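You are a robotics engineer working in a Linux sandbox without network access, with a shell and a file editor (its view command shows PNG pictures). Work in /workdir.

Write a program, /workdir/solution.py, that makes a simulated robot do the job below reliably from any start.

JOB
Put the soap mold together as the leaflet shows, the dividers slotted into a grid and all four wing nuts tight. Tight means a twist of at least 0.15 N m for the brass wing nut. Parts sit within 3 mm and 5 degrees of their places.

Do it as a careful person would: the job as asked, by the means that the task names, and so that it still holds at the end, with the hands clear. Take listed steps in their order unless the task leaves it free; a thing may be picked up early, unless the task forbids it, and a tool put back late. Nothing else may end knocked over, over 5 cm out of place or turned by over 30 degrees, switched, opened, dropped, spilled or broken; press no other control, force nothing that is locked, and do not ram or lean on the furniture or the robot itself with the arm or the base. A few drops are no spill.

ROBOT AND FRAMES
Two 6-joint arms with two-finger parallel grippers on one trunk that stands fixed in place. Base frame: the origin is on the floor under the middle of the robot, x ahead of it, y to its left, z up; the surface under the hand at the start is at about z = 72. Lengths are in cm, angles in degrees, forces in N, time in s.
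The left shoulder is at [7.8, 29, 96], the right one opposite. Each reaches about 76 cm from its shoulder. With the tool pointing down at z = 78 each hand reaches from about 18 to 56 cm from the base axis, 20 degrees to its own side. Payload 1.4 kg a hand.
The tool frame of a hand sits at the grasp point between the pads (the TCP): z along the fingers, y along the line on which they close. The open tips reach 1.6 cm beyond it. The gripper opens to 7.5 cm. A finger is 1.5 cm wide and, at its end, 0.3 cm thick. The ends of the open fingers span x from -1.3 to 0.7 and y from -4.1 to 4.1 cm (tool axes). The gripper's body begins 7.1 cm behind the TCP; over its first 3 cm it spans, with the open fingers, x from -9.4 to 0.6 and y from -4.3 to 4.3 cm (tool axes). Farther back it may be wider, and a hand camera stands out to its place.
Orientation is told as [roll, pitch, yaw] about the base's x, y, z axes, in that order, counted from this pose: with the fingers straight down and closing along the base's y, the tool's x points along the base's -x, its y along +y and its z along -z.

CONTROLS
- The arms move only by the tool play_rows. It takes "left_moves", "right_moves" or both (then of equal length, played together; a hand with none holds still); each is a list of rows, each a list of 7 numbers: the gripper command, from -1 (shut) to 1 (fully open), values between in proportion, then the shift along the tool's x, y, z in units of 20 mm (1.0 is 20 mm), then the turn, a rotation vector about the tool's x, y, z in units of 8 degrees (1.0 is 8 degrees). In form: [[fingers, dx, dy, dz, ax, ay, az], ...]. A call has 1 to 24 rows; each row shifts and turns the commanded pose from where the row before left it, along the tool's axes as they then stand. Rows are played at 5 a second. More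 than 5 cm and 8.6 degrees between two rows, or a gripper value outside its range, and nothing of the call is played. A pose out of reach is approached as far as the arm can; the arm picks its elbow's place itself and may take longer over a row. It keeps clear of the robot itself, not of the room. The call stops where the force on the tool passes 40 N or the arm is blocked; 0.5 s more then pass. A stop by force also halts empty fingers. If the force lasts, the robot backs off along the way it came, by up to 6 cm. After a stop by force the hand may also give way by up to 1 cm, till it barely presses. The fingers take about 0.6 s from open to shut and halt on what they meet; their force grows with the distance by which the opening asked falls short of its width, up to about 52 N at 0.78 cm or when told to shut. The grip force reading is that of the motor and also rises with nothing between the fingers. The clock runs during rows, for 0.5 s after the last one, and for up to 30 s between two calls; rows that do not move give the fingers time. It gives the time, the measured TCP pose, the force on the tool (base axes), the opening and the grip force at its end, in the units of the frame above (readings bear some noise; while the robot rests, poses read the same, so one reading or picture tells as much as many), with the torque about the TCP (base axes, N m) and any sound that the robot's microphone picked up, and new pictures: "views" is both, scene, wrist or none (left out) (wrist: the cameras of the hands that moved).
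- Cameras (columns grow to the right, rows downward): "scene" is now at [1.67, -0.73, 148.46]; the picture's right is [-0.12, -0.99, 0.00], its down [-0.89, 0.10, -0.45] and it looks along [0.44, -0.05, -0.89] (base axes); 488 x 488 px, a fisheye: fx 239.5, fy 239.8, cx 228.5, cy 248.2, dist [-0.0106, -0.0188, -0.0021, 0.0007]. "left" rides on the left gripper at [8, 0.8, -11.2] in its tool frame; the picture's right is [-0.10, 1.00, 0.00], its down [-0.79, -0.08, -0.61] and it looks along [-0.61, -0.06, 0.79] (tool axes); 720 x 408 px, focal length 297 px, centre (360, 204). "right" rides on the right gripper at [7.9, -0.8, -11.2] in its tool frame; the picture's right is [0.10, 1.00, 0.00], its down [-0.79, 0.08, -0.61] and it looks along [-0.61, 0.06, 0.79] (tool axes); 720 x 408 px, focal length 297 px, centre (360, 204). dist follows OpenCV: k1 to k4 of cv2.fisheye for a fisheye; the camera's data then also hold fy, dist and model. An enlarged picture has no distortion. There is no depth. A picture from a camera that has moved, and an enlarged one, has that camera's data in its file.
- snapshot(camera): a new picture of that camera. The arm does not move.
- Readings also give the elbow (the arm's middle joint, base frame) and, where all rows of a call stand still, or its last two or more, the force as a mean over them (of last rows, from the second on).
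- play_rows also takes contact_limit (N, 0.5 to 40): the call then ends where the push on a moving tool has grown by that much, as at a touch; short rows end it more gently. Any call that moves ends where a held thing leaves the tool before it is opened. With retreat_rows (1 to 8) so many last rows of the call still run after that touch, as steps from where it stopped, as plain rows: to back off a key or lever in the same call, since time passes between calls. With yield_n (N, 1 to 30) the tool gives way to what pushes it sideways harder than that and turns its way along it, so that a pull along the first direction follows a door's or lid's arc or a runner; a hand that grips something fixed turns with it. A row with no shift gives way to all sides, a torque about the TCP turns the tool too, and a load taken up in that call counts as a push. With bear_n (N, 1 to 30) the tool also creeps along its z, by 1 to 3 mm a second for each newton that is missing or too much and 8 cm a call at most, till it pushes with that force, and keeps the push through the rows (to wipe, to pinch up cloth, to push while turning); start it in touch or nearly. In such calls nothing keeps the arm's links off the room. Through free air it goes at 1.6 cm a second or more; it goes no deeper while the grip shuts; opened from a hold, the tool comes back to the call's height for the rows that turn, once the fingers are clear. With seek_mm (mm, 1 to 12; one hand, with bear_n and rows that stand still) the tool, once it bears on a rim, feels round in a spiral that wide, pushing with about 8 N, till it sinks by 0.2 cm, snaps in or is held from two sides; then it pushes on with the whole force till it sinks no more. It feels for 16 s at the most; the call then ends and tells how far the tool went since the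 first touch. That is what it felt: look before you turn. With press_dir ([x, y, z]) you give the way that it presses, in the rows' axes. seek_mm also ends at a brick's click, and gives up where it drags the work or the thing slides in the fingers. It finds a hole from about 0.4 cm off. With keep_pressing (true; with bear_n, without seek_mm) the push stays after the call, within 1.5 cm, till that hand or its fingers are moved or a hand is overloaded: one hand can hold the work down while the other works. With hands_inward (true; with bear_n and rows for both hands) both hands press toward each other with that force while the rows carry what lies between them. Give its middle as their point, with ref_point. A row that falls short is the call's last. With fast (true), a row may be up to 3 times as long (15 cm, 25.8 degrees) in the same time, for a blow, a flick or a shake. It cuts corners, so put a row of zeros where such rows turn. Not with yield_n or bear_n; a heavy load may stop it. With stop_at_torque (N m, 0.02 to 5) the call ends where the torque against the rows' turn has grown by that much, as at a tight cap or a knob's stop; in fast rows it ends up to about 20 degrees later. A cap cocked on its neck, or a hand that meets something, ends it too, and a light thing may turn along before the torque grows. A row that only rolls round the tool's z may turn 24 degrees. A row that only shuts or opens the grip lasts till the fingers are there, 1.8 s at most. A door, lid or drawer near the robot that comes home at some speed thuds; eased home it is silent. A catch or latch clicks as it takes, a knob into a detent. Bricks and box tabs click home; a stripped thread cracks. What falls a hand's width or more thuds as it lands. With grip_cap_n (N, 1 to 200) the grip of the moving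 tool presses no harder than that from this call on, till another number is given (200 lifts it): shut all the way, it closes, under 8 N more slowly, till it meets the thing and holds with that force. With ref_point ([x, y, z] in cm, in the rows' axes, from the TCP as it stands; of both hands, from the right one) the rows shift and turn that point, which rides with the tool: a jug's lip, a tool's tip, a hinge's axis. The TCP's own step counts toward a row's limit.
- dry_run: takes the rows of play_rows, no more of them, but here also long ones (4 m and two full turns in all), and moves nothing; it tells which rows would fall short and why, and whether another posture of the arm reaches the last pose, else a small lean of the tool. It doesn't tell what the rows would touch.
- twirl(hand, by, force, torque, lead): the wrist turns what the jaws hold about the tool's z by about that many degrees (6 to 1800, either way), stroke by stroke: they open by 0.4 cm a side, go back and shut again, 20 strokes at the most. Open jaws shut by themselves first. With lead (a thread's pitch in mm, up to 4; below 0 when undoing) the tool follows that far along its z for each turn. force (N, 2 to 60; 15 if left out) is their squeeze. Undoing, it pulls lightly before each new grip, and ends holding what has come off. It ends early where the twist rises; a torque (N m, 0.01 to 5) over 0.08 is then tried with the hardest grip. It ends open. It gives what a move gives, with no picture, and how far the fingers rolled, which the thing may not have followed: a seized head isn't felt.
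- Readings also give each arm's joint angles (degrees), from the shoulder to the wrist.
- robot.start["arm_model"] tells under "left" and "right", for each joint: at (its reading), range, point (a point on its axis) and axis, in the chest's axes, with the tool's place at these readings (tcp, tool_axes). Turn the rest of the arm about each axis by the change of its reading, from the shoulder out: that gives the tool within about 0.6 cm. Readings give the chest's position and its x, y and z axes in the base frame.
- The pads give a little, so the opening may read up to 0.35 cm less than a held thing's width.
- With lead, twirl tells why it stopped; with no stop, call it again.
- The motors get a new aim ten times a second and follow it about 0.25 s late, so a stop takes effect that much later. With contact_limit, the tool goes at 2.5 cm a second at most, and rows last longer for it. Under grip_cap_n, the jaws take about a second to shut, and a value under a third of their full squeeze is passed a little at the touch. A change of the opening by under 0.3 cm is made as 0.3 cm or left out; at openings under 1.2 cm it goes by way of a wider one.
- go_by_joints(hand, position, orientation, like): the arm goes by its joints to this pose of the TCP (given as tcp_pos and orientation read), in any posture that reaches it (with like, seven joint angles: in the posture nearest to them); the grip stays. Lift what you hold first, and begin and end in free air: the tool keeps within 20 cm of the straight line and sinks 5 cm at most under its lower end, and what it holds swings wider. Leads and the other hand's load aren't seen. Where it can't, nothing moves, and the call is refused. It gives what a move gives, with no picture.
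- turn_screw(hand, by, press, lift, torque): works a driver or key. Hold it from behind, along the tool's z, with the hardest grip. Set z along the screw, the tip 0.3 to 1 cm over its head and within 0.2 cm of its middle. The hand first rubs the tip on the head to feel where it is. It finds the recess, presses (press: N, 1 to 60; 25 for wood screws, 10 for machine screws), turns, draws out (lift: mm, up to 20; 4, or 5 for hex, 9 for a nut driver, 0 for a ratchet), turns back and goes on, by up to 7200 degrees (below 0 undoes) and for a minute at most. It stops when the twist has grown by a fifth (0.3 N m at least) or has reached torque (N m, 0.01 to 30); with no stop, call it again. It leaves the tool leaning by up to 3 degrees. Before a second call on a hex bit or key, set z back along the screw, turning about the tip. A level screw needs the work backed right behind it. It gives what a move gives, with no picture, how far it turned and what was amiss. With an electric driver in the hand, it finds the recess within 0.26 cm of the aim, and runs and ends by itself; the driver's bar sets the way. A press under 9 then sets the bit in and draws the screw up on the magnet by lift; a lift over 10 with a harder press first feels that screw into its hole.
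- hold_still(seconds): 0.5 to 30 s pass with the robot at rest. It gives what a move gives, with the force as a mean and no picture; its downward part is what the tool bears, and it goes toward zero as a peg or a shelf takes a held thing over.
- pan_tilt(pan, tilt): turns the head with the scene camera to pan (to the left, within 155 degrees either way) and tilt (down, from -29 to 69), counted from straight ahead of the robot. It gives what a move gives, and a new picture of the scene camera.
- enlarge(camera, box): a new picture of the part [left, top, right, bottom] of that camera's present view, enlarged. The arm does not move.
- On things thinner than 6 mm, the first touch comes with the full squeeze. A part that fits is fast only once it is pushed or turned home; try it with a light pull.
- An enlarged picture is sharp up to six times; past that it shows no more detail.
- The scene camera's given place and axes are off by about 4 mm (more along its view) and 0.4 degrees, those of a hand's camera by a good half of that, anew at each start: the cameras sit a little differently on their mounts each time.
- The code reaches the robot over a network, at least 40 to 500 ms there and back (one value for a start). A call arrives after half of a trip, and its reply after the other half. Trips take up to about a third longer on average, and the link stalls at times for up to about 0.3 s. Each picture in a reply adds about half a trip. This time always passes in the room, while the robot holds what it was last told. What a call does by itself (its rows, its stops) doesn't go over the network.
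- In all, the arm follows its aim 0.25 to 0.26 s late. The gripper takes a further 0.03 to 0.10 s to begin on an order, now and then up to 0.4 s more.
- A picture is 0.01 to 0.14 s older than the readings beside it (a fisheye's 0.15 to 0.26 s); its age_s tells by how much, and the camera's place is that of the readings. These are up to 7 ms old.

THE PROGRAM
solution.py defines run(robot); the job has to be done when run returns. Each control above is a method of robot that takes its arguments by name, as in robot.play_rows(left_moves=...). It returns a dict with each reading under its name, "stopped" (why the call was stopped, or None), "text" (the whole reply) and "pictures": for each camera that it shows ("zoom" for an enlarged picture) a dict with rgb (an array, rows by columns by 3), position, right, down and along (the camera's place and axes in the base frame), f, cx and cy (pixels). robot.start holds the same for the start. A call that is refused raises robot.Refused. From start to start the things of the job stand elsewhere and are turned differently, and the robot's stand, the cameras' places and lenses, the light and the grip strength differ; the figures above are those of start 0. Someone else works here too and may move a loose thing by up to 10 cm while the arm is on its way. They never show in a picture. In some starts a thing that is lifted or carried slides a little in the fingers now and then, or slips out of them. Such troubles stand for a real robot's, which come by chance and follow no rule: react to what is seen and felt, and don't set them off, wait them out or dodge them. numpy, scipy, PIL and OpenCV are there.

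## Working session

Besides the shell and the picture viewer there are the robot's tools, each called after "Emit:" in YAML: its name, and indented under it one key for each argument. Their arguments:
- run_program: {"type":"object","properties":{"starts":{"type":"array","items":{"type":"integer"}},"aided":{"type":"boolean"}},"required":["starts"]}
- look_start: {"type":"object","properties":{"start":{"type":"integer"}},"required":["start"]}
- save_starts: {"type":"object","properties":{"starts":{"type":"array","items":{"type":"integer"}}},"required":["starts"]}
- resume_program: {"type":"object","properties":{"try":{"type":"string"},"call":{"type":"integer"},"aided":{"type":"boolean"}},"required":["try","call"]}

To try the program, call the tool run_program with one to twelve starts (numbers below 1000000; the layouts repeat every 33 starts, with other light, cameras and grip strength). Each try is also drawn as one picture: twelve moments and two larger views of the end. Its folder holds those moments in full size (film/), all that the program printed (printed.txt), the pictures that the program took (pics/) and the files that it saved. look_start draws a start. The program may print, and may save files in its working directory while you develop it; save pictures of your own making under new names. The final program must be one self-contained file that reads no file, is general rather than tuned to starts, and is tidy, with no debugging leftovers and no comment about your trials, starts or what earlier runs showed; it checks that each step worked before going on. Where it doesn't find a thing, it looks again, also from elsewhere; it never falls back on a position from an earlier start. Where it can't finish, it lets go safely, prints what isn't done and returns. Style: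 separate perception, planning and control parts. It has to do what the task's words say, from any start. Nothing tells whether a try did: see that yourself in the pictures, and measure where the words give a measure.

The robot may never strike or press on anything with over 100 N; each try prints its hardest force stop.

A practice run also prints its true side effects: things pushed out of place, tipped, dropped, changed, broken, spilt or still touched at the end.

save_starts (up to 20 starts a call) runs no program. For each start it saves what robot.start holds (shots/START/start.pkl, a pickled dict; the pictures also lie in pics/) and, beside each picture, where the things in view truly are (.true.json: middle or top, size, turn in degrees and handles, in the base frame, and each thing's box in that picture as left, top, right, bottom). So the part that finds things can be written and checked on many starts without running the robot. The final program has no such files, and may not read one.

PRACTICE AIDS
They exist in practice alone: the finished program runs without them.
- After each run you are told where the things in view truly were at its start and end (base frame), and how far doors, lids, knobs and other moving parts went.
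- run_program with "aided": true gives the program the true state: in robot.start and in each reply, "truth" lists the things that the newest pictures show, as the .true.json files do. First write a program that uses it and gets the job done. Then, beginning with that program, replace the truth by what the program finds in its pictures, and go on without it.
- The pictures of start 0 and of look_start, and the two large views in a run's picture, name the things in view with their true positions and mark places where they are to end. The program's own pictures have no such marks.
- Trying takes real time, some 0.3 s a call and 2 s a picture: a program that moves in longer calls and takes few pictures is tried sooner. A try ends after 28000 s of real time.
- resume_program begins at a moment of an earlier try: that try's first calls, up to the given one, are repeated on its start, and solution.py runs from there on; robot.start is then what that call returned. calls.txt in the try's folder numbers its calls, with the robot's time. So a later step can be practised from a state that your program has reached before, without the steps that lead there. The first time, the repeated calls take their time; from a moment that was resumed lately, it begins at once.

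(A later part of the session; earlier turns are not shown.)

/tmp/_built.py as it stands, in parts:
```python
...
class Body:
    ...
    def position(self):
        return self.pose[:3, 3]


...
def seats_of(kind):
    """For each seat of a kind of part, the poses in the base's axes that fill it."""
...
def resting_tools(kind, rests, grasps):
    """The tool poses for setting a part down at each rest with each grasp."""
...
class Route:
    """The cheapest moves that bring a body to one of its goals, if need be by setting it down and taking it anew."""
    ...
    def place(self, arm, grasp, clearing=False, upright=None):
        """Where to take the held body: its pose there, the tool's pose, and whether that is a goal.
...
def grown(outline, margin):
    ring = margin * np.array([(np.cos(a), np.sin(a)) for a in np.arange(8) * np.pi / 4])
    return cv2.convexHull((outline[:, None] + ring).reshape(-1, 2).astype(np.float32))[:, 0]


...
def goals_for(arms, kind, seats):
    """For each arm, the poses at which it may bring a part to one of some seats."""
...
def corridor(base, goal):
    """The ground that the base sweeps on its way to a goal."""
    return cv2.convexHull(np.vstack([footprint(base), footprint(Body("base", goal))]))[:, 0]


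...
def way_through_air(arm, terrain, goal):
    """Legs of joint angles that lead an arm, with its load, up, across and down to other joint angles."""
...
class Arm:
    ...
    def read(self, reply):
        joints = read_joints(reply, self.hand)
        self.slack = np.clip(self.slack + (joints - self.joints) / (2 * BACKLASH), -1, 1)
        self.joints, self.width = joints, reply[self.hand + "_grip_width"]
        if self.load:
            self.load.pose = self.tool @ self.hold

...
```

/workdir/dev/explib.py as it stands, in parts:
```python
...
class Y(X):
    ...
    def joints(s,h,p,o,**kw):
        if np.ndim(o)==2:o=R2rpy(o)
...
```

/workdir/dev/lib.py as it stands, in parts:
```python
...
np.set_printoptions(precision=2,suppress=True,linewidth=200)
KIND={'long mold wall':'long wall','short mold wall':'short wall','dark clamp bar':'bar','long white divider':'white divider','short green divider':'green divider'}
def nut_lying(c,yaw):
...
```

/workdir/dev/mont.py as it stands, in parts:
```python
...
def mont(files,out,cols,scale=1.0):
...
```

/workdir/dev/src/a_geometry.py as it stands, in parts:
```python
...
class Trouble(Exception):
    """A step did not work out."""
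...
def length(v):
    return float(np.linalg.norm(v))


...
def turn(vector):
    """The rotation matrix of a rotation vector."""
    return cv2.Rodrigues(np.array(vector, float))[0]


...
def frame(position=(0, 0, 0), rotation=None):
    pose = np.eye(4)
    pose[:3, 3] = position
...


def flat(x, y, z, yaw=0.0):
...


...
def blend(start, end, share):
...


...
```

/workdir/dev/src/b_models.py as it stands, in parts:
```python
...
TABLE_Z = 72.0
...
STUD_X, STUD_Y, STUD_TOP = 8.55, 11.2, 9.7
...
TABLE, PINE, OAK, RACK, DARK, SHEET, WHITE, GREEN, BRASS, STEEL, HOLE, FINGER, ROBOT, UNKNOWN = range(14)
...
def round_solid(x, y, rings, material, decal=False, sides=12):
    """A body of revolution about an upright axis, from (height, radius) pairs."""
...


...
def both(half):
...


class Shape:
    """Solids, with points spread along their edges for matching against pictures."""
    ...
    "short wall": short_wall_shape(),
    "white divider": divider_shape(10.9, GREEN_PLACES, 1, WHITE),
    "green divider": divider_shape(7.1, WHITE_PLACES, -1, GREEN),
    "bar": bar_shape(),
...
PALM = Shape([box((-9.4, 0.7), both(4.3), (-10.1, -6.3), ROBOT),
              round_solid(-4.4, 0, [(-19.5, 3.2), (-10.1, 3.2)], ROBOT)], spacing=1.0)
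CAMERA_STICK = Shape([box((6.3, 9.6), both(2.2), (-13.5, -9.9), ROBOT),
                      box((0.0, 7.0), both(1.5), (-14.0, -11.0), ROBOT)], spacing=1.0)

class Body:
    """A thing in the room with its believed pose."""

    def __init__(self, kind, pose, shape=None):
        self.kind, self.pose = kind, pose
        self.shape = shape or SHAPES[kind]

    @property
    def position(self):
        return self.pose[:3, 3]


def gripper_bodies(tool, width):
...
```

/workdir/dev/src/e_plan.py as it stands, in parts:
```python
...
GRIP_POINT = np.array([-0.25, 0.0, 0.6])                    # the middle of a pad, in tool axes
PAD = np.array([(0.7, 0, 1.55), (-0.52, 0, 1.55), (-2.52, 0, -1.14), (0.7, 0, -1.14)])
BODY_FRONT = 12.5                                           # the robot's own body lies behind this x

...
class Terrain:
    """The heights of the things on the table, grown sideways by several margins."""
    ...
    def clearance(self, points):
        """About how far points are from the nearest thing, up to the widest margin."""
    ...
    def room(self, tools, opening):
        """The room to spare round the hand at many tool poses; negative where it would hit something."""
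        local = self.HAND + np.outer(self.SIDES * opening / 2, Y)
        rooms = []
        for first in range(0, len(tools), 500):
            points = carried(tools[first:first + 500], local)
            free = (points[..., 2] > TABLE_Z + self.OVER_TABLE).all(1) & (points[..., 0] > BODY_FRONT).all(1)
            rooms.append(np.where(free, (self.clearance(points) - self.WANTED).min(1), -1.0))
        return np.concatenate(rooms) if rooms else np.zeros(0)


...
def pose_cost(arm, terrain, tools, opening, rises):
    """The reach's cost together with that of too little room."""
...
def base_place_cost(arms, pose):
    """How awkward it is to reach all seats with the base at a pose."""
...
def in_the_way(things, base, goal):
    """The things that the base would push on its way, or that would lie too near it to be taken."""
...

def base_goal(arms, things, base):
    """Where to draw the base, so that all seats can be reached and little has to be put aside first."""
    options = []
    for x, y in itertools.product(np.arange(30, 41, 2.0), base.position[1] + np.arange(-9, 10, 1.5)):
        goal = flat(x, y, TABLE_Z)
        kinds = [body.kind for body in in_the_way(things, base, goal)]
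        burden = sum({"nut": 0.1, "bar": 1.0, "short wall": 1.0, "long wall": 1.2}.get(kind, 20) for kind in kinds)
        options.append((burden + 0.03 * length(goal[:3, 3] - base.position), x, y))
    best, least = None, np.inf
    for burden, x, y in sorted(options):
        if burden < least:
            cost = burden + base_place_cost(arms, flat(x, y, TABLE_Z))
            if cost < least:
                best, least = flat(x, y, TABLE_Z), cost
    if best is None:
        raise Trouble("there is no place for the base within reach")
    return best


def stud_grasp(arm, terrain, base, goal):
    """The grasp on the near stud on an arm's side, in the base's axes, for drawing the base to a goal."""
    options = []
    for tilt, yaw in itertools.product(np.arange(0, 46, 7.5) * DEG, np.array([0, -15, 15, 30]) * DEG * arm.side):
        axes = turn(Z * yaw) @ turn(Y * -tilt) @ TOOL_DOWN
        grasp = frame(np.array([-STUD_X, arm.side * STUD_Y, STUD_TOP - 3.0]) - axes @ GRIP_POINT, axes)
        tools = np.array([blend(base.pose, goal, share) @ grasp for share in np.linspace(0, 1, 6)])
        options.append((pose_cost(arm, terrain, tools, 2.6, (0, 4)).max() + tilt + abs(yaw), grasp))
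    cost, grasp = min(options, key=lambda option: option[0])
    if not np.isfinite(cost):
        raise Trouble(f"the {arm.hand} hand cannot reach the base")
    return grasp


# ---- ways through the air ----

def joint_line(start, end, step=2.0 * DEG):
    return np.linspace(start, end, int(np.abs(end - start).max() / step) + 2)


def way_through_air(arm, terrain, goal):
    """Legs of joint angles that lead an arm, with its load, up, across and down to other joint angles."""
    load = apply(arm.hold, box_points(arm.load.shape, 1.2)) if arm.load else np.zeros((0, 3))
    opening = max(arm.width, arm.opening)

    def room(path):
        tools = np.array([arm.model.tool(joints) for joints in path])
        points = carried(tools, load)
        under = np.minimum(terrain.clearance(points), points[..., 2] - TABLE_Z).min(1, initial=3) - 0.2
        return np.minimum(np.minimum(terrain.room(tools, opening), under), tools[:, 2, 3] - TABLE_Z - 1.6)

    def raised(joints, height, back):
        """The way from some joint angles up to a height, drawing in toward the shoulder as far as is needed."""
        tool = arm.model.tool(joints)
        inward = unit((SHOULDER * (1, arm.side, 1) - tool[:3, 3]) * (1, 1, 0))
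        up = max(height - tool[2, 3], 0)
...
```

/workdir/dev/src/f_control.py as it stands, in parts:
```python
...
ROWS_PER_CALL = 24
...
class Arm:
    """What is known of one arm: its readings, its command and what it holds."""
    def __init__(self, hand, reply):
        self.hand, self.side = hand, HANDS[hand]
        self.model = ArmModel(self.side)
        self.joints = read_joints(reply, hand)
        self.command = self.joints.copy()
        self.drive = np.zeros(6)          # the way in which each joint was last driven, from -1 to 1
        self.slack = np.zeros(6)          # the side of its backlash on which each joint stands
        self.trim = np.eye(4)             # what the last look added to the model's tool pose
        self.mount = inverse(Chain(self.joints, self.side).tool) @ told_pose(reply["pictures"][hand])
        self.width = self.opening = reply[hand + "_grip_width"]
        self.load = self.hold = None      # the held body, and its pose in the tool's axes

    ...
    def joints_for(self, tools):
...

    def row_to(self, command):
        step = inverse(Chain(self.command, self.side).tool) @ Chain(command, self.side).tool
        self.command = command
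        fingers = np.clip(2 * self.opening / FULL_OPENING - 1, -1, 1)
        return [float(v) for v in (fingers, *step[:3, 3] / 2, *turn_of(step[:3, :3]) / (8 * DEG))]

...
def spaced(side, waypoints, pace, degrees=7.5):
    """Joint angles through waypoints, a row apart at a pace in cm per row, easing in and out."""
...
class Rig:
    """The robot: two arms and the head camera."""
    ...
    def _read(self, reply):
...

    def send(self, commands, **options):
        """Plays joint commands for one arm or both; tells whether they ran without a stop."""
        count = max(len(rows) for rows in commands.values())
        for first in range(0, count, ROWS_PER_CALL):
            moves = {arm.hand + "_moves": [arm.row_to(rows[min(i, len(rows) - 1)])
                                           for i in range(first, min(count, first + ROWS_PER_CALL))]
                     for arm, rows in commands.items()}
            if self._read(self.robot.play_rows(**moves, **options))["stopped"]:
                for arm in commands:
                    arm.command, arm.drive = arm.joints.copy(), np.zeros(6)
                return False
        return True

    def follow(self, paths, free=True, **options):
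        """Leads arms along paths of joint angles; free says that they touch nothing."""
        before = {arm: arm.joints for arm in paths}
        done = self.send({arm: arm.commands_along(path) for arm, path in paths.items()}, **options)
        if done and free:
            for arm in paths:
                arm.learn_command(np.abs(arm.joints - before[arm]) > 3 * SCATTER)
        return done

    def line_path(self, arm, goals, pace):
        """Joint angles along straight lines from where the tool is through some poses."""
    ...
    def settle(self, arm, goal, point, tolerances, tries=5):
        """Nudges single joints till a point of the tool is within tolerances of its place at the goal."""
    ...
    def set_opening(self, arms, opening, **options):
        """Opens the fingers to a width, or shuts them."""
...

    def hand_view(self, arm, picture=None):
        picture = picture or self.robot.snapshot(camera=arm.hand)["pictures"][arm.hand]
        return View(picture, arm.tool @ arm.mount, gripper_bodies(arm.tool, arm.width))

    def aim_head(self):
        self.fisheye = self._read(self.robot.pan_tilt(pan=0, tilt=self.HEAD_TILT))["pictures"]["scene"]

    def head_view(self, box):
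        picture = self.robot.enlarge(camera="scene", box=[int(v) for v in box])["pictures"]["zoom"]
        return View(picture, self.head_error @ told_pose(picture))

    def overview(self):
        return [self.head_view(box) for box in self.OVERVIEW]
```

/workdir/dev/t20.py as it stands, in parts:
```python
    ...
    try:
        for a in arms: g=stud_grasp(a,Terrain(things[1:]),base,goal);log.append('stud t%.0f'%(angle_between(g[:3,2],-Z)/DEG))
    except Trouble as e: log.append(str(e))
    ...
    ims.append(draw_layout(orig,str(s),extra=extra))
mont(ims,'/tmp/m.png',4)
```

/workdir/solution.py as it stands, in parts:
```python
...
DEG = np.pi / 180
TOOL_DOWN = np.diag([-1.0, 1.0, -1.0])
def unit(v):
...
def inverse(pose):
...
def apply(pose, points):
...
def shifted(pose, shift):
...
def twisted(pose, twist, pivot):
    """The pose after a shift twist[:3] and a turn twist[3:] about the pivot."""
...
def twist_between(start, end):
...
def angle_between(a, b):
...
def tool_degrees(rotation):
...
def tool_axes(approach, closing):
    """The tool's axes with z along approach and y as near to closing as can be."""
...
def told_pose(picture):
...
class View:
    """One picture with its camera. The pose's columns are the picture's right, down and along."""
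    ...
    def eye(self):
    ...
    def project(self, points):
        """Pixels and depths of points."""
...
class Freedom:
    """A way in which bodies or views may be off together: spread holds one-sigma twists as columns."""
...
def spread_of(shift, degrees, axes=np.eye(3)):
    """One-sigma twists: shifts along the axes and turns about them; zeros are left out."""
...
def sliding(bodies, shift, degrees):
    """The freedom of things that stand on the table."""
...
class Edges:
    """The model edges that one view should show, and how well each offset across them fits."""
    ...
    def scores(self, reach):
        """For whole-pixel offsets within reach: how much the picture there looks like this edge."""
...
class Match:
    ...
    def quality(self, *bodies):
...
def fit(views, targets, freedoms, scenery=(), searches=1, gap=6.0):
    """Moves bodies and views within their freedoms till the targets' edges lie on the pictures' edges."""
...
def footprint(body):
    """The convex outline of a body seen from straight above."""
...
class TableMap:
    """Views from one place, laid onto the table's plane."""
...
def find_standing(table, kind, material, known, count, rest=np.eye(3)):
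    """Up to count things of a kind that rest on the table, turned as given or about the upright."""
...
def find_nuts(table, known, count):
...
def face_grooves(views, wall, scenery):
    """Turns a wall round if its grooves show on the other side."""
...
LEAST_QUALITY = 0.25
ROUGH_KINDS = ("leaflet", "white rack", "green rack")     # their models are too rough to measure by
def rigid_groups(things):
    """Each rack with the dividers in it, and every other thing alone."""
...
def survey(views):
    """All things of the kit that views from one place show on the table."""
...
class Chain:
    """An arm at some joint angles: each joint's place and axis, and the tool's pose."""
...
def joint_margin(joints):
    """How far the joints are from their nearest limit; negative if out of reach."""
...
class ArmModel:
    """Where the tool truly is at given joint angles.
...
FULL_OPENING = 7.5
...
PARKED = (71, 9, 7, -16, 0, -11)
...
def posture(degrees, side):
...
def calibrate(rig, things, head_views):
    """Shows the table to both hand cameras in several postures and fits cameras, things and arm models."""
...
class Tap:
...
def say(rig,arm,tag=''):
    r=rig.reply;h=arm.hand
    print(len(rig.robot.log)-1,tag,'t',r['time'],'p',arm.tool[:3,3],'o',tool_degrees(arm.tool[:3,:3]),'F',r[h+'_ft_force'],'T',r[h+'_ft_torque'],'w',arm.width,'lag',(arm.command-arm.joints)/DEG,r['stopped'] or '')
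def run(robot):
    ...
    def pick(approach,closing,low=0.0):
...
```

View /workdir/runs/016_start0/film.png

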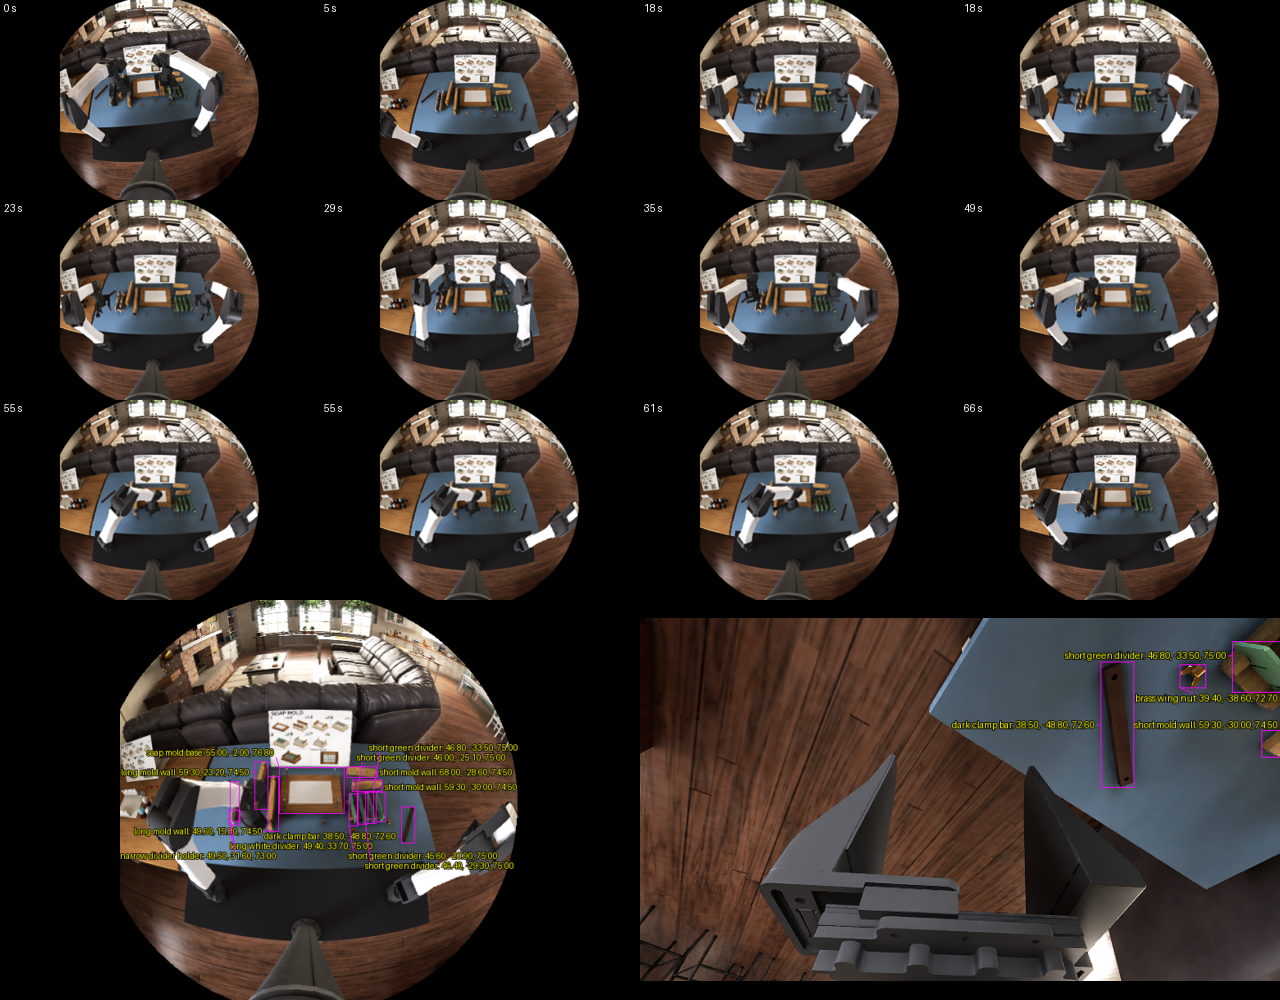

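```bash
cd /workdir; python3 - <<'E'
p='/workdir/dev/src/e_plan.py';s=open(p).read()
s=s.replace("BODY_FRONT = 12.5                                           # the robot's own body lies behind this x","BODY_FRONT, BODY_SIDE = 12.5, 40.0                          # the robot's own body reaches to this x and y")
s=s.replace("""            free = (points[..., 2] > TABLE_Z + self.OVER_TABLE).all(1) & (points[..., 0] > BODY_FRONT).all(1)
""","""            free = (points[..., 2] > TABLE_Z + self.OVER_TABLE) \\
                & ((points[..., 0] > BODY_FRONT) | (np.abs(points[..., 1]) > BODY_SIDE))
""").replace("np.where(free, (self.clearance(points) - self.WANTED).min(1), -1.0)","np.where(free, self.clearance(points) - self.WANTED, -1.0).min(1)")
a=s.index("def base_goal(");b=s.index("# ---- ways through the air")
s=s[:a]+'''def stud_grasp(arm, terrain, base, goal):
    """The cost of drawing the base to a goal by the near stud on an arm's side, and the grasp in the base's axes."""
    options = []
    for tilt, yaw in itertools.product(np.arange(0, 46, 7.5) * DEG, np.array([0, -15, 15, -30]) * DEG * arm.side):
        axes = turn(Z * yaw) @ turn(Y * -tilt) @ TOOL_DOWN
        grasp = frame(np.array([-STUD_X, arm.side * STUD_Y, STUD_TOP - 3.0]) - axes @ GRIP_POINT, axes)
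        tools = np.array([blend(base.pose, goal, share) @ grasp for share in np.linspace(0, 1, 6)])
        options.append((pose_cost(arm, terrain, tools, 2.6, (0, 3)).max() + 0.5 * (tilt + abs(yaw)), grasp))
    return min(options, key=lambda option: option[0])


def base_goal(arms, things, base):
    """Where to draw the base, so that all seats can be reached and little has to be put aside first."""
    terrain = Terrain([body for body in things if body is not base])
    options = []
    for x, y in itertools.product(np.arange(32, 43, 2.0), base.position[1] + np.arange(-9, 10, 1.5)):
        goal = flat(x, y, TABLE_Z)
        kinds = [body.kind for body in in_the_way(things, base, goal)]
        burden = sum({"nut": 0.1, "bar": 1.0, "short wall": 1.0, "long wall": 1.2}.get(kind, 20) for kind in kinds)
        options.append((burden + 0.03 * length(goal[:3, 3] - base.position), x, y))
    best, least = None, np.inf
    for burden, x, y in sorted(options):
        goal = flat(x, y, TABLE_Z)
        if burden < least:
            burden += base_place_cost(arms, goal)
        if burden < least:
            burden += 0.5 * sum(stud_grasp(arm, terrain, base, goal)[0] for arm in arms)
        if burden < least:
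            best, least = goal, burden
    if best is None:
        raise Trouble("there is no way to draw the base within reach")
    return best


'''+s[b:]
open(p,'w').write(s)
p='/workdir/dev/t20.py';s=open(p).read()
s=s.replace("g=stud_grasp(a,Terrain(things[1:]),base,goal);","g=stud_grasp(a,Terrain(things[1:]),base,goal)[1];")
s=s.replace("mont(ims,'/tmp/m.png',4)","mont(ims,'/tmp/m%s.png'%sys.argv[1],4)")
open(p,'w').write(s)
E
(OMP_NUM_THREADS=1 python3 dev/t20.py 0 1 2 3 4 5 6 7 8 9 > /tmp/a.txt 2>&1 & OMP_NUM_THREADS=1 python3 dev/t20.py 10 11 12 13 14 15 16 17 18 19 > /tmp/b.txt 2>&1; wait); cat /tmp/a.txt /tmp/b.txt
```

```text
0 17s base [55.59 -1.69] [32.   -1.69] ['nut', 'nut', 'nut'] stud t0 | stud t0 | L:long  c1.6 t20 | R:short c4.7 t14 skew[  1 -10   0] | R:short c5.4 t36 skew[ -4 -20 -10]
1 19s base [ 55.29 -13.24] [34.   -4.24] ['long ', 'nut', 'nut', 'nut'] L:long  c1.5 t10 | stud t15 | stud t0 | R:short c6.1 t46 skew[ 10  -3 -20] | TROUBLE nut the right arm finds no free way
2 24s base [60.45 -1.11] [34.    0.39] ['nut', 'nut', 'nut'] stud t8 | stud t8 | L:long  c1.3 t10 | L:long  c1.5 t10 | R:short c5.0 t39 skew[ 6 -8 10] | R:short c12.0 t58 skew[ -1 -48  -9]
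3 23s base [56.18 -2.04] [32.   -2.04] ['short', 'nut', 'nut', 'nut'] R:short c1.5 t0 | stud t0 | stud t0 | L:long  c1.5 t10 | R:short c4.8 t10 skew[ -2 -10 -10]
4 16s base [ 55.87 -12.97] [ 34.   -12.97] ['nut', 'nut', 'nut'] stud t15 | stud t0 | R:short c4.7 t22 skew[ -1 -10   0] | R:short c5.0 t39 skew[  3 -10  10] | FAIL nut[73.46  6.89]
5 15s base [54.74 -6.93] [32.   -6.93] ['nut', 'nut', 'nut', 'nut'] stud t0 | stud t0 | R:long  c1.5 t38 | R:short c1.9 t52 | TROUBLE nut the left arm finds no free way | TROUBLE nut the right arm finds no free way
6 24s base [60.08 -7.18] [36.   -1.18] ['long ', 'nut', 'nut', 'nut', 'nut'] L:long  c1.5 t0 | stud t15 | stud t0 | R:short c4.9 t31 skew[ -4  -9 -10] | R:short c8.2 t57 skew[-19 -35 -19]
7 23s base [60.83 -7.31] [34.   -5.81] ['nut', 'nut', 'nut', 'nut'] L:nut c4.2 t48 | stud t15 | stud t8 | L:long  c1.5 t10 | R:short c4.7 t10 skew[-3 -9  0] | R:short c6.0 t31 skew[ -2 -30   0]
8 20s base [ 54.65 -12.45] [34.   -7.95] ['nut', 'nut', 'nut'] stud t15 | stud t0 | L:long  c1.2 t20 | R:short c2.0 t52 | R:bar c1.7 t38
9 19s base [56.28  2.79] [32.    1.29] ['nut', 'nut', 'nut', 'nut'] stud t0 | stud t0 | L:long  c1.6 t20 | R:short c5.4 t28 skew[ -5 -19 -10] | L:bar c8.5 t45 skew[ 0  0 48]
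10 20s base [55.88 -7.27] [34.    0.23] ['long ', 'nut', 'nut'] L:long  c1.5 t0 | stud t8 | stud t0 | R:short c2.4 t52 | R:nut c8.6 t48 skew[  0   0 -30]
11 15s base [55.33  4.06] [32.    1.06] ['nut', 'nut', 'nut'] stud t0 | stud t0 | R:short c1.8 t45
12 15s base [55.1   8.18] [34.    3.68] ['nut'] stud t0 | stud t8 | L:long  c1.5 t10
13 14s base [54.87 -1.96] [32.    1.04] ['nut', 'nut', 'nut'] stud t0 | stud t0 | L:long  c1.5 t10 | TROUBLE long wall the left arm finds no free way | R:short c5.9 t48 skew[  5 -20  20] | TROUBLE nut the right arm finds no free way
14 20s base [60.68 -6.89] [36.   -2.39] ['nut', 'nut', 'nut'] stud t15 | stud t8 | L:long  c1.2 t20 | L:long  c1.8 t38 | R:short c8.2 t62 skew[ 22 -33  10] | L:bar c7.5 t45 skew[ 0  0 40]
15 21s base [59.28  3.51] [34.    0.51] ['nut', 'nut', 'nut', 'nut'] stud t0 | stud t8 | R:short c5.1 t20 skew[  4 -20   0] | R:short c1.9 t38
16 18s base [54.07 -7.07] [34.   -2.57] ['nut', 'nut', 'nut'] stud t0 | stud t0 | L:long  c1.7 t30 | R:short c5.3 t22 skew[ -3 -20   0] | R:nut c9.4 t48 skew[ 0  0 30]
17 18s base [ 54.84 -12.04] [34.   -4.54] ['nut', 'nut', 'nut'] stud t8 | stud t0 | L:long  c1.9 t10 | R:short c5.2 t22 skew[ -5 -19   0] | R:short c6.8 t52 skew[ 21 -22  10] | R:nut c9.2 t44 skew[ 0  0 45]
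18 23s base [54.57 -1.74] [32.   -1.74] ['nut', 'nut', 'nut', 'nut'] stud t0 | stud t0 | L:long  c1.5 t10 | R:short c5.5 t42 skew[  8 -18  10] | R:bar c5.3 t20 skew[ 0  0 10]
19 20s base [54.89 -2.46] [32.    2.04] ['nut', 'nut', 'nut'] stud t0 | stud t0 | L:long  c1.5 t10 | R:short c6.1 t55 skew[-13 -15 -20] | TROUBLE nut the right arm finds no free way | R:nut c8.9 t48 skew[ 0  0 45]
```

```bash
cd /workdir; python3 - <<'E'
p='/workdir/dev/src/f_control.py';s=open(p).read()
a=s.index("    def send(self");b=s.index("    def follow(self")
s=s[:a]+'''    def send(self, commands, **options):
        """Plays joint commands for one arm or both; tells whether they ran without a stop."""
        rows = {arm: [] for arm in commands}
        for i in range(max(len(path) for path in commands.values())):
            goals = {arm: path[min(i, len(path) - 1)] for arm, path in commands.items()}
            steps = [twist_between(Chain(arm.command, arm.side).tool, Chain(goal, arm.side).tool)
                     for arm, goal in goals.items()]
            pieces = int(max(max(length(s[:3]) / 4.6, length(s[3:]) / (8.2 * DEG)) for s in steps)) + 1
            for arm, goal in goals.items():
                rows[arm] += [arm.row_to(joints) for joints in np.linspace(arm.command, goal, pieces + 1)[1:]]
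        count = len(next(iter(rows.values())))
        for first in range(0, count, ROWS_PER_CALL):
            moves = {arm.hand + "_moves": rows[arm][first:first + ROWS_PER_CALL] for arm in commands}
            last = first + ROWS_PER_CALL >= count
            given = {key: value for key, value in options.items() if last or key != "views"}
            if self._read(self.robot.play_rows(**moves, **given))["stopped"]:
                for arm in commands:
                    arm.command, arm.drive = arm.joints.copy(), np.zeros(6)
                return False
        return True

'''+s[b:]
a=s.index("    def hand_view(self")
s=s[:a]+'''    def hand_view(self, arm, picture=None):
        picture = picture or self.robot.snapshot(camera=arm.hand)["pictures"][arm.hand]
        return View(picture, arm.tool @ arm.mount, gripper_bodies(arm.tool, arm.width))

    def close_view(self, arm, point, span):
        """An enlarged picture of a hand's camera that shows a span in cm round a point."""
        whole = View(arm.picture, arm.tool @ arm.mount)
        pixel, depth = whole.project(point)
        half = np.clip(span * whole.f / depth / whole.size[1], 1 / 6, 0.9) * whole.size / 2
        middle = np.clip(pixel, half, whole.size - half)
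        box = [int(v) for v in (*(middle - half), *(middle + half))]
        return self.hand_view(arm, self.robot.enlarge(camera=arm.hand, box=box)["pictures"]["zoom"])

    def aim_head(self, pan=0):
        self.fisheye = self._read(self.robot.pan_tilt(pan=pan, tilt=self.HEAD_TILT))["pictures"]["scene"]

    def head_view(self, box):
        picture = self.robot.enlarge(camera="scene", box=[int(v) for v in box])["pictures"]["zoom"]
        return View(picture, self.head_error @ told_pose(picture), [b for arm in self.arms for b in arm.bodies()])

    def head_view_of(self, point, span):
        """An enlarged picture of the head camera that shows a span in cm round a point."""
        local = apply(inverse(self.head_error @ told_pose(self.fisheye)), point)
        middle = unit(local[:2]) * angle_between(local, Z) * self.fisheye["f"] + (self.fisheye["cx"], self.fisheye["cy"])
        half = max(span / 2 / length(local) * self.fisheye["f"], 41)
        return self.head_view([*(middle - half), *(middle + half)])

    def overview(self):
        return [self.head_view(box) for box in self.OVERVIEW]


'''
s=s.replace('''        self.mount = inverse(Chain(self.joints, self.side).tool) @ told_pose(reply["pictures"][hand])
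''','''        self.picture = reply["pictures"][hand]
        self.mount = inverse(Chain(self.joints, self.side).tool) @ told_pose(self.picture)
''')
s=s.replace('''    def row_to(self, command):''','''    def bodies(self):
        """The arm as it stands, for telling what it hides from the head camera."""
        places = apply(self.model.shoulder, Chain(self.joints + self.model.offsets, self.side).places)
        links = [Body("robot", frame(a, tool_axes(b - a, Y + 0.01 * X)), shape)
                 for a, b, shape in zip(places[1:], places[2:], ARM_LINKS)]
        return links + gripper_bodies(self.tool, self.width) + [Body("robot", self.tool, CAMERA_STICK)]

    def row_to(self, command):''')
open(p,'w').write(s)
p='/workdir/dev/src/b_models.py';s=open(p).read()
s=s.replace('''

class Body:''','''ARM_LINKS = [Shape([round_solid(0, 0, [(-4.5, radius), (span + 4.5, radius)], ROBOT, sides=8)], spacing=5.0)
             for span, radius in ((26.4, 5.0), (25.2, 6.0), (7.4, 4.8))]


class Body:''',1)
open(p,'w').write(s)
E
cat > dev/src/h_skills.py <<'E'
# ======================================================================================
# Control: taking, setting down and fitting parts
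# ======================================================================================

class Astray(Trouble):
    """A thing is not where it was believed to be."""


class Bench:
    """What is known of the things on the table."""

    def __init__(self, things):
        self.things, self.base, self.fitted = things, things[0], []

    def groups(self):
        """Bodies that move together."""
        mold = [self.base] + self.fitted
        return [mold] + rigid_groups([body for body in self.things if body not in mold])

    def loose(self, kind):
        return [body for body in self.things if body.kind == kind and body not in self.fitted]

    def free_seats(self, kind, base_pose=None):
        base_pose = self.base.pose if base_pose is None else base_pose
        taken = [apply(inverse(self.base.pose), body.position) for body in self.fitted if body.kind == kind]
        return [[base_pose @ pose for pose in seat] for seat in seats_of(kind)
                if all(length(seat[0][:2, 3] - place[:2]) > 1.5 for place in taken)]

    def terrain(self, *without):
        return Terrain([body for body in self.things if body not in without])


def clamped(hold, kind):
    """A part's pose in the tool's axes once the jaws have centred it and turned it square to themselves."""
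    normal = hold[:3, 0 if kind == "nut" else 1]
    aim = Y * np.sign(normal[1])
    hold = twisted(hold, np.r_[0, 0, 0, unit(np.cross(normal, aim)) * angle_between(normal, aim)], GRIP_POINT)
    return shifted(hold, -Y * hold[1, 3])


def feet(body, pose=None):
    """The two ends of a part's lower edge."""
    reach = 0.0 if body.kind == "nut" else body.shape.high[0] - 1.0
    return apply(body.pose if pose is None else pose, [(x, 0, body.shape.low[2]) for x in both(reach)])


class Hands:
    """The robot's ways of handling parts, each checked by sight and by feel."""

    SQUEEZE = {"nut": 25, "white divider": 40, "green divider": 40}

    def __init__(self, rig, bench):
        self.rig, self.bench = rig, bench

    # ---- looking ----

    def look(self, arm, unsure=None, slack=(0.4, 3), head=False, close=None):
        """Fits the hand, its load and the things near it to new pictures.

        A body that is unsure may be off by the slack, in cm and degrees. Close is a point to enlarge.
        """
        bench, hand = self.bench, Body("robot", arm.tool, PALM)
        views = [self.rig.hand_view(arm)] + ([self.rig.close_view(arm, close, 7)] if close is not None else [])
        load = [arm.load] if arm.load else []
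        main = [Freedom(views + [hand] + load, hand.position, spread_of(0.25, 0.5))]
        if load:
            main.append(Freedom(load, apply(hand.pose, GRIP_POINT),
                                spread_of((0.35, 0.04, 0.35), (0.4, 3.5, 0.4), hand.pose[:3, :3])))
        groups = [[body for body in group if body is not arm.load] for group in bench.groups()]
        groups = [g for g in groups if any(b.kind not in ROUGH_KINDS and length(b.position - hand.position) < 32 for b in g)]
        main += [sliding(group, *slack) for group in groups if unsure in group]
        others = [sliding(group, 0.15, 4 if group[0].kind == "nut" else 0.5) for group in groups if unsure not in group]
        if head:
            middle = (arm.load or bench.base).position
            views.append(self.rig.head_view_of(0.6 * middle + 0.4 * bench.base.position, 36))
            main.append(Freedom(views[-1:], views[-1].eye, spread_of(0.15, 0.15)))
        targets = load + [body for group in groups for body in group if body.kind not in ROUGH_KINDS]
        fit(views, targets, main, bench.things, searches=2, gap=6.0)
        match = fit(views, targets, main + others, bench.things, searches=0, gap=5.0)
        arm.trim = hand.pose @ inverse(arm.model.tool(arm.true_joints))
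        if load:
            arm.hold = inverse(hand.pose) @ arm.load.pose
        self.views = views
        return match

    # ---- moving ----

    def _check(self, arm, done):
        if arm.load and arm.width < 0.12:
            raise Astray(f"the {arm.load.kind} has slipped out of the fingers")
        if not done:
            raise Trouble(f"the {arm.hand} arm was stopped: {self.rig.reply['stopped']}")

    def line(self, arm, *goals, **options):
        self._check(arm, self.rig.line(arm, *goals, **options))

    def _fly(self, arm, joints):
        legs = way_through_air(arm, self.bench.terrain(arm.load), joints)
        path = [step for leg, pace in zip(legs, (2.0, 3.0, 2.0)) if np.abs(leg[-1] - leg[0]).max() > 0.002
                for step in spaced(arm.side, leg, pace)]
        if path:
            self._check(arm, self.rig.follow({arm: path}))

    def park(self, arm):
        parked = posture(PARKED, arm.side)
        if np.abs(arm.joints - parked).max() > 5 * DEG:
            arm.trim = np.eye(4)
            self._fly(arm, parked)

    def travel(self, arm, tool, alone=True):
        """Takes a hand through the air to a pose, with the other arm out of the way."""
        for other in self.rig.arms:
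            if other is not arm and alone:
                self.park(other)
        if length(arm.tool[:3, 3] - tool[:3, 3]) > 8:
            arm.trim = np.eye(4)
        self._fly(arm, arm.joints_for(tool))

    def back_off(self, arm, distance=3.5):
        """Draws the hand up from where it is, leaning toward its own axis as far as the reach asks."""
        tool = arm.tool
        for lean in (0.5, 1, 3):
            goal = shifted(tool, distance * unit(Z - lean * tool[:3, 2]))
            if joint_margin(arm.joints_for(goal)) > 0:
                break
        self.line(arm, goal)

    def let_go(self, arm, opening):
        arm.load = arm.hold = None
        self.rig.set_opening([arm], opening)

    # ---- taking and setting down ----

    def take(self, pick):
        """Takes a body and lifts it a little. Tells False if a look has shown that the pick must be planned anew."""
        arm, body, rig = pick.arm, pick.body, self.rig
        arm.opening = pick.opening
        self.travel(arm, pick.before(pick.tool))
        planned, small = body.pose, body.kind == "nut"
        match = self.look(arm, body, (0.4, 10 if small else 2.5), close=body.position if small else None)
        report("take", arm.hand, body.kind, round(match.quality(body), 2), tw(planned, body.pose), "skew", pick.skew / DEG)
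        if match.quality(body) < LEAST_QUALITY:
            body.pose = planned
            raise Astray(f"the {body.kind} is not where it was")
        if body.kind.endswith("wall"):
            face_grooves(self.views, body, self.bench.things)
        change = twist_between(planned, body.pose)
        if length(change[:3]) > 1.0 or length(change[3:]) > 12 * DEG:
            return False
        tool = pick.tool
        self.line(arm, pick.before(tool), blend(tool, pick.before(tool), 0.2), pace=1.2)
        low = apply(tool, PAD)[:, 2].min() < TABLE_Z + 0.25
        if small:
            rig.settle(arm, blend(tool, pick.before(tool), 0.2), arm.tool[:3, 3], [0.12, 0.12, 0.3] + [1.5 * DEG] * 3, 3)
        self.line(arm, shifted(tool, -Z * (0.35 if low else 0.05)), pace=0.6, free=not low)
        report("  down", tw(tool, arm.tool))
        rig.set_opening([arm], 0, grip_cap_n=self.SQUEEZE.get(body.kind, 200))
        report("  shut", arm.width, tw(tool, arm.tool))
        if arm.width < 0.12 or (not pick.skewed and abs(arm.width - HANDLING[body.kind].thickness) > 0.5):
            self.let_go(arm, pick.opening)
            self.back_off(arm)
            raise Astray(f"the fingers did not close on the {body.kind}")
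        turned = twisted(body.pose, np.r_[0, 0, 0, pick.skew], apply(tool, GRIP_POINT))
        arm.load, arm.hold = body, clamped(inverse(arm.tool) @ turned, body.kind)
        self.line(arm, shifted(arm.tool, Z * 2.0), pace=0.8)
        return True

    def set_down(self, arm, rest, grasp):
        """Sets the load down on the table and finds out how it has come to rest."""
        body = arm.load
        tool = resting_tools(body.kind, rest[None], grasp[None])[0, 0]
        self.travel(arm, shifted(tool, Z * 2.0))
        self.line(arm, shifted(tool, Z * 0.4), pace=0.8)
        self.line(arm, shifted(tool, -Z * 0.4), pace=0.4, free=False)
        report("  set", tw(tool, arm.tool))
        landed = body.pose
        self.let_go(arm, min(arm.width + 2.0, FULL_OPENING))
        self.back_off(arm)
        body.pose = shifted(rest, (landed[:3, 3] - rest[:3, 3]) * (1, 1, 0))
        small, planned = body.kind == "nut", body.pose
        match = self.look(arm, body, (0.4, 10 if small else 2.5), close=body.position if small else None)
        report("  lies", round(match.quality(body), 2), tw(planned, body.pose))
        if match.quality(body) < LEAST_QUALITY:
            raise Astray(f"the {body.kind} has not stayed as it was set down")

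    # ---- drawing the base ----

    def draw_base(self, goal):
        """Draws the base to a goal with both hands on its near studs."""
        rig, base = self.rig, self.bench.base
        grasps = {arm: stud_grasp(arm, self.bench.terrain(base), base, goal)[1] for arm in rig.arms}
        for arm in rig.arms:
            self.park(arm)
        for arm, grasp in grasps.items():
            arm.opening = 2.6
            self.travel(arm, shifted(base.pose @ grasp, Z * 5), alone=False)
            if self.look(arm, base, (0.3, 1)).quality(base) < LEAST_QUALITY:
                raise Astray("the base is not where it was")
        for arm, grasp in grasps.items():
            self.line(arm, shifted(base.pose @ grasp, Z * 4.5), base.pose @ grasp, pace=1.2)
        rig.set_opening(rig.arms, 0, grip_cap_n=15)
        report("studs", [arm.width for arm in rig.arms])
        if min(arm.width for arm in rig.arms) > 0.2:
            holds = {arm: inverse(base.pose) @ arm.tool for arm in rig.arms}
            count = int(length(goal[:3, 3] - base.position) / 1.0) + 2
            poses = np.array([blend(base.pose, goal, share) for share in np.linspace(0, 1, count)[1:]])
            rig.follow({arm: list(arm.joints_for(poses @ holds[arm])) for arm in rig.arms}, free=False)
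            for arm in rig.arms:
                report("drawn", tw(goal @ holds[arm], arm.tool), rig.reply[arm.hand + "_ft_force"])
            studs = [apply(arm.tool @ inverse(holds[arm]), (-STUD_X, arm.side * STUD_Y, 0)) for arm in rig.arms]
            yaw = np.arctan2(*(studs[0] - studs[1])[1::-1]) - np.pi / 2
            base.pose = flat(*np.mean(studs, 0)[:2], TABLE_Z, yaw) @ frame(X * STUD_X)
            rig.follow({arm: [arm.joints] for arm in rig.arms}, free=False)
        rig.set_opening(rig.arms, 2.6)
        for arm in rig.arms:
            self.line(arm, shifted(arm.tool, Z * 5.5))
        planned = base.pose
        match = self.look(rig.arms[0], base, (0.4, 1), head=True)
        report("base", round(match.quality(base), 2), tw(planned, base.pose), tw(goal, base.pose))

    # ---- fitting ----

    def align(self, arm, seat, height):
        """Brings the load over its seat, given in the base's axes, till the pictures agree."""
        body, base = arm.load, self.bench.base
        small = body.kind == "nut"
        for _ in range(4):
            match = self.look(arm, base, (0.2, 0.5), head=True, close=body.position if small else None)
            goal = shifted(base.pose @ seat, Z * height)
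            miss = feet(body) - feet(body, goal)
            report("  align", round(match.quality(body), 2), round(match.quality(base), 2), miss.ravel(), tw(inverse(arm.hold), self.grasp)[[0, 2, 4]], truth_miss(self, arm))
            if match.quality(body) < 0.6 * LEAST_QUALITY:
                raise Astray(f"the {body.kind} is not seen in the fingers")
            far = np.abs(miss).max() > 0.5
            if np.abs(miss[:, :2]).max() < 0.1 and not far:
                return
            tool = goal @ inverse(arm.hold)
            if far:
                self.line(arm, tool, pace=0.8)
            lever = max(length(np.diff(feet(body), axis=0)) / 2, 2.0)
            rig_tolerances = [0.05, 0.05, 0.15, 0.6 * DEG, 0.6 * DEG, 0.05 / lever]
            self.rig.settle(arm, tool, feet(body).mean(0), rig_tolerances)
            report("  settled", (feet(body) - feet(body, goal)).ravel())
            if not far:
                return

    def lower(self, arm, seat, height, wiggle=0.0):
        """Lowers the load to a height over its seat; with a wiggle, it feels about sideways on the way."""
        body = arm.load
        goal = shifted(self.bench.base.pose @ seat, Z * height)
        poses = [goal]
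        if wiggle:
            lever = max(length(np.diff(feet(body), axis=0)) / 2, 2.0)
            for angle in np.linspace(0, 4 * np.pi, 17):
                size = wiggle * np.sin(np.clip(angle / 4 + 0.3, 0, np.pi)) ** 0.5
                poses.append(goal @ flat(size * np.cos(angle), size * np.sin(angle), 0, 0.6 * size / lever * np.sin(1.5 * angle)))
            poses.append(goal)
        tools = np.array(poses) @ inverse(arm.hold)
        path = self.rig.line_path(arm, tools[:1], 0.5) + list(arm.joints_for(tools[1:]))
        self._check(arm, self.rig.follow({arm: path}, free=False))

    def height_over(self, body, seat):
        """How high the higher end of a part is over its seat."""
        return float((feet(body) - feet(body, self.bench.base.pose @ seat))[:, 2].max())

    def fit_in(self, arm, goal):
        """Lowers the load into its seat, lets go of it and checks that it sits there."""
        body, base = arm.load, self.bench.base
        seat, levels = inverse(base.pose) @ goal, HANDLING[body.kind].levels
        self.grasp = inverse(arm.hold)
        self.travel(arm, shifted(goal @ inverse(arm.hold), Z * (levels[0] + 1.2)))
        for attempt in range(4):
            self.align(arm, seat, levels[0] + 0.45)
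            if all(self._pass(arm, seat, level - 1.4, level - 0.5) for level in levels) \
                    and self._pass(arm, seat, -0.8, 0.2):
                break
            self.line(arm, shifted(arm.tool, Z * (levels[0] + 1.0 - self.height_over(body, seat))), pace=0.7)
        else:
            raise Trouble(f"the {body.kind} does not go into its seat")
        self.let_go(arm, arm.width + 1.2)
        body.pose = base.pose @ seat
        self.bench.fitted.append(body)
        self.back_off(arm)

    def _pass(self, arm, seat, aim, enough):
        """Lowers the load toward a height till both its ends are seen low enough."""
        body = arm.load
        for wiggle in (0, 0.2, 0.35):
            self.lower(arm, seat, aim, wiggle)
            felt = self.height_over(body, seat)
            match = self.look(arm, self.bench.base, (0.2, 0.5), head=True)
            miss = feet(body) - feet(body, self.bench.base.pose @ seat)
            report("  pass", round(aim, 1), wiggle, "felt %.2f" % felt, round(match.quality(body), 2), miss.ravel(), tw(inverse(arm.hold), self.grasp)[[0, 2, 4]], self.rig.reply[arm.hand + "_ft_force"], truth_miss(self, arm))
            if self.height_over(body, seat) < enough:
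                return True
        return False


E
cat > dev/rig.py <<'E'

# ---- experiment harness ----
import pickle, time
np.set_printoptions(precision=2,suppress=True,linewidth=200)
def tw(a,b): return twist_between(a,b)*[1,1,1,57.3,57.3,57.3]
TAP=[]
class Tap:
    def __init__(s,robot): s._r=robot; s.log=[('start',{},robot.start,None)]; s.start=robot.start; s.Refused=robot.Refused; s.truth=robot.start.get('truth',[]); s.seen={}; s.time=0; s.looks=[]
    def __getattr__(s,name):
        f=getattr(s._r,name)
        def call(**kw):
            r=f(**kw); s.log.append((name,kw,{k:v for k,v in r.items() if k!='pictures'},None))
            if r.get('truth'): s.truth=r['truth']
            s.time=r.get('time',s.time)
            return r
        return call
def report(*a): print('%d %.0fs'%(len(TAP[0].log)-1,TAP[0].time),*a,flush=True)
NAMES={'long wall':'long mold','short wall':'short mold','bar':'bar','white divider':'white','green divider':'green','nut':'nut','base':'base'}
def true_of(body):
    c=[t for t in TAP[0].truth if NAMES[body.kind] in t['name']]
    return min(c,key=lambda t:length(np.array(t['centre'])-body.position)) if c else None
def truth_miss(hands,arm):
    t,b=true_of(arm.load),true_of(hands.bench.base)
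    if not t or not b: return ''
    B=flat(*b['centre'][:2],72,(b['yaw']+90)*DEG)
    mid=apply(arm.load.pose,(arm.load.shape.low+arm.load.shape.high)/2)
    return 'err %s tilt %s'%(apply(inverse(hands.bench.base.pose),mid)-apply(inverse(B),t['centre']),t['tilt'])
def say(rig,arm,tag=''):
    r=rig.reply;h=arm.hand
    report(tag,'p',arm.tool[:3,3],'o',tool_degrees(arm.tool[:3,:3]),'F',r[h+'_ft_force'],'T',r[h+'_ft_torque'],'w',arm.width,r['stopped'] or '')
def overlay(view,targets,scenery=(),gap=4.0):
    im=np.ascontiguousarray(view.rgb.astype(np.uint8)[...,::-1])
    e=Edges(view,targets,scenery,gap)
    if len(e.owner):
        for p,q in zip(e.pixels,e.scores(1).max(1)):
            cv2.circle(im,tuple(int(v) for v in np.rint(p*16)),12,(0,int(255*min(1,q*2)),int(255*min(1,2-2*q))),-1,cv2.LINE_AA,4)
    return im
_look=Hands.look
def _logged_look(self,arm,*a,**k):
    before=dict(things=[(b.kind,b.pose) for b in self.bench.things],tool=arm.tool,load=self.bench.things.index(arm.load) if arm.load else None)
    m=_look(self,arm,*a,**k);n=len(TAP[0].log)-1
    for i,v in enumerate(self.views):
        cv2.imwrite('look_%04d_%d.jpg'%(n,i),overlay(v,m.targets,self.bench.things),[1,88])
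    return m
Hands.look=_logged_look
def save_state(rig,bench,name):
    st=dict(n=len(TAP[0].log)-1,things=[(b.kind,b.pose) for b in bench.things],fitted=[bench.things.index(b) for b in bench.fitted],head=rig.head_error,fisheye=rig.fisheye,
      arms=[dict({k:v for k,v in a.__dict__.items() if k not in('model','load')},m=a.model.__dict__,load=bench.things.index(a.load) if a.load else None) for a in rig.arms])
    for a in st['arms']: a['picture']=dict(a['picture'],rgb=a['picture']['rgb'].shape)
    st['fisheye']=dict(st['fisheye'],rgb=st['fisheye']['rgb'].shape)
    pickle.dump(st,open('state_%04d_%s.pkl'%(st['n'],name),'wb'))
def load_state(robot,st):
    bench=Bench([Body(k,p) for k,p in st['things']]);bench.fitted=[bench.things[i] for i in st['fitted']]
    rig=Rig.__new__(Rig);rig.robot,rig.reply,rig.head_error=robot,robot.start,st['head'];rig.arms=[]
    rig.fisheye=dict(st['fisheye'],rgb=np.zeros(st['fisheye']['rgb'],np.uint8))
    for d in st['arms']:
        a=Arm.__new__(Arm);d=dict(d);a.model=ArmModel(d['side']);a.model.__dict__.update(d.pop('m'));a.__dict__.update(d)
        a.picture=dict(a.picture,rgb=np.zeros(a.picture['rgb'],np.uint8))
        a.load=None if d['load'] is None else bench.things[d['load']];rig.arms.append(a)
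    return rig,bench
def run(robot):
    t=Tap(robot);TAP.append(t)
    try: go(t)
    finally: pickle.dump(t.log,open('log.pkl','wb'))
E
cat > dev/mk.sh <<'E'
#!/bin/sh
# usage: mk.sh eN [state.pkl]
cd /workdir; cat dev/src/*.py dev/rig.py > solution.py
if [ -n "$2" ]; then python3 -c "
import base64,sys
print('import base64\nSTATE=pickle.loads(base64.b64decode(%r))'%base64.b64encode(open('$2','rb').read()))" >> solution.py; else echo "STATE=None" >> solution.py; fi
cat dev/$1.py >> solution.py; python3 -m py_compile solution.py
E
cat > dev/e12.py <<'E'
def resurvey(hands):
    rig,bench=hands.rig,hands.bench
    for a in rig.arms:
        if a.load: hands.let_go(a,4)
        hands.park(a)
    V=rig.overview();T=[b for b in bench.things if b.kind not in ROUGH_KINDS]
    m=fit(V,T,[sliding(g,.15,.5) for g in bench.groups()],bench.things,searches=0,gap=3)
    lost=[b for b in T if m.quality(b)<.2 and b not in bench.fitted];report('lost',[(b.kind,round(m.quality(b),2)) for b in lost])
    known=[b for b in bench.things if b not in lost];table=TableMap(V)
    for b in lost:
        f=find_nuts(table,known,1) if b.kind=='nut' else find_standing(table,b.kind,DARK if b.kind=='bar' else PINE,known,1)
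        if f: b.pose=f[0].pose;known.append(b);report('found',b.kind,b.position)
def bring(hands,body,route,clearing=False):
    for n in range(8):
        try:
            r=route();cost,p=r.pick(clearing)
            if p is None: raise Trouble('no pick')
            if not hands.take(p): continue
            a=p.arm
            if not(p.skewed and body.kind=='nut'):
                m=hands.look(a,close=body.position if body.kind=='nut' else None);report('  held',round(m.quality(body),2),tw(p.grasp,inverse(a.hold)),true_of(body))
            pose,tool,fin=r.place(a,inverse(a.hold),clearing)
            if fin: return a,pose
            hands.set_down(a,pose,inverse(a.hold));report('  true',true_of(body))
            if clearing: return
        except Astray as e:
            report('ASTRAY',e);resurvey(hands)
def go(robot):
    rig=Rig(robot)
    rig.follow({a:spaced(a.side,[a.joints,posture(PARKED,a.side)],3.5) for a in rig.arms})
    rig.aim_head();V=rig.overview();things=survey(V)
    calibrate(rig,things,V)
    bench=Bench(things);hands=Hands(rig,bench);base=bench.base;arms=rig.arms
    save_state(rig,bench,'calibrated')
    goal=base_goal(arms,things,base);future=Body('base',goal)
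    while in_the_way(things,base,goal):
        block=in_the_way(things,base,goal);b=block[0]
        bring(hands,b,lambda:Route(arms,b,goals_for(arms,b.kind,bench.free_seats(b.kind,goal)),bench.terrain(b),Terrain([future]+[t for t in things[1:] if t not in block]),[grown(corridor(base,goal),2),grown(footprint(future),4.5)]),True)
    save_state(rig,bench,'cleared')
    hands.draw_base(goal)
    save_state(rig,bench,'drawn')
E
sh dev/mk.sh e12
```

```text
(no output)
```

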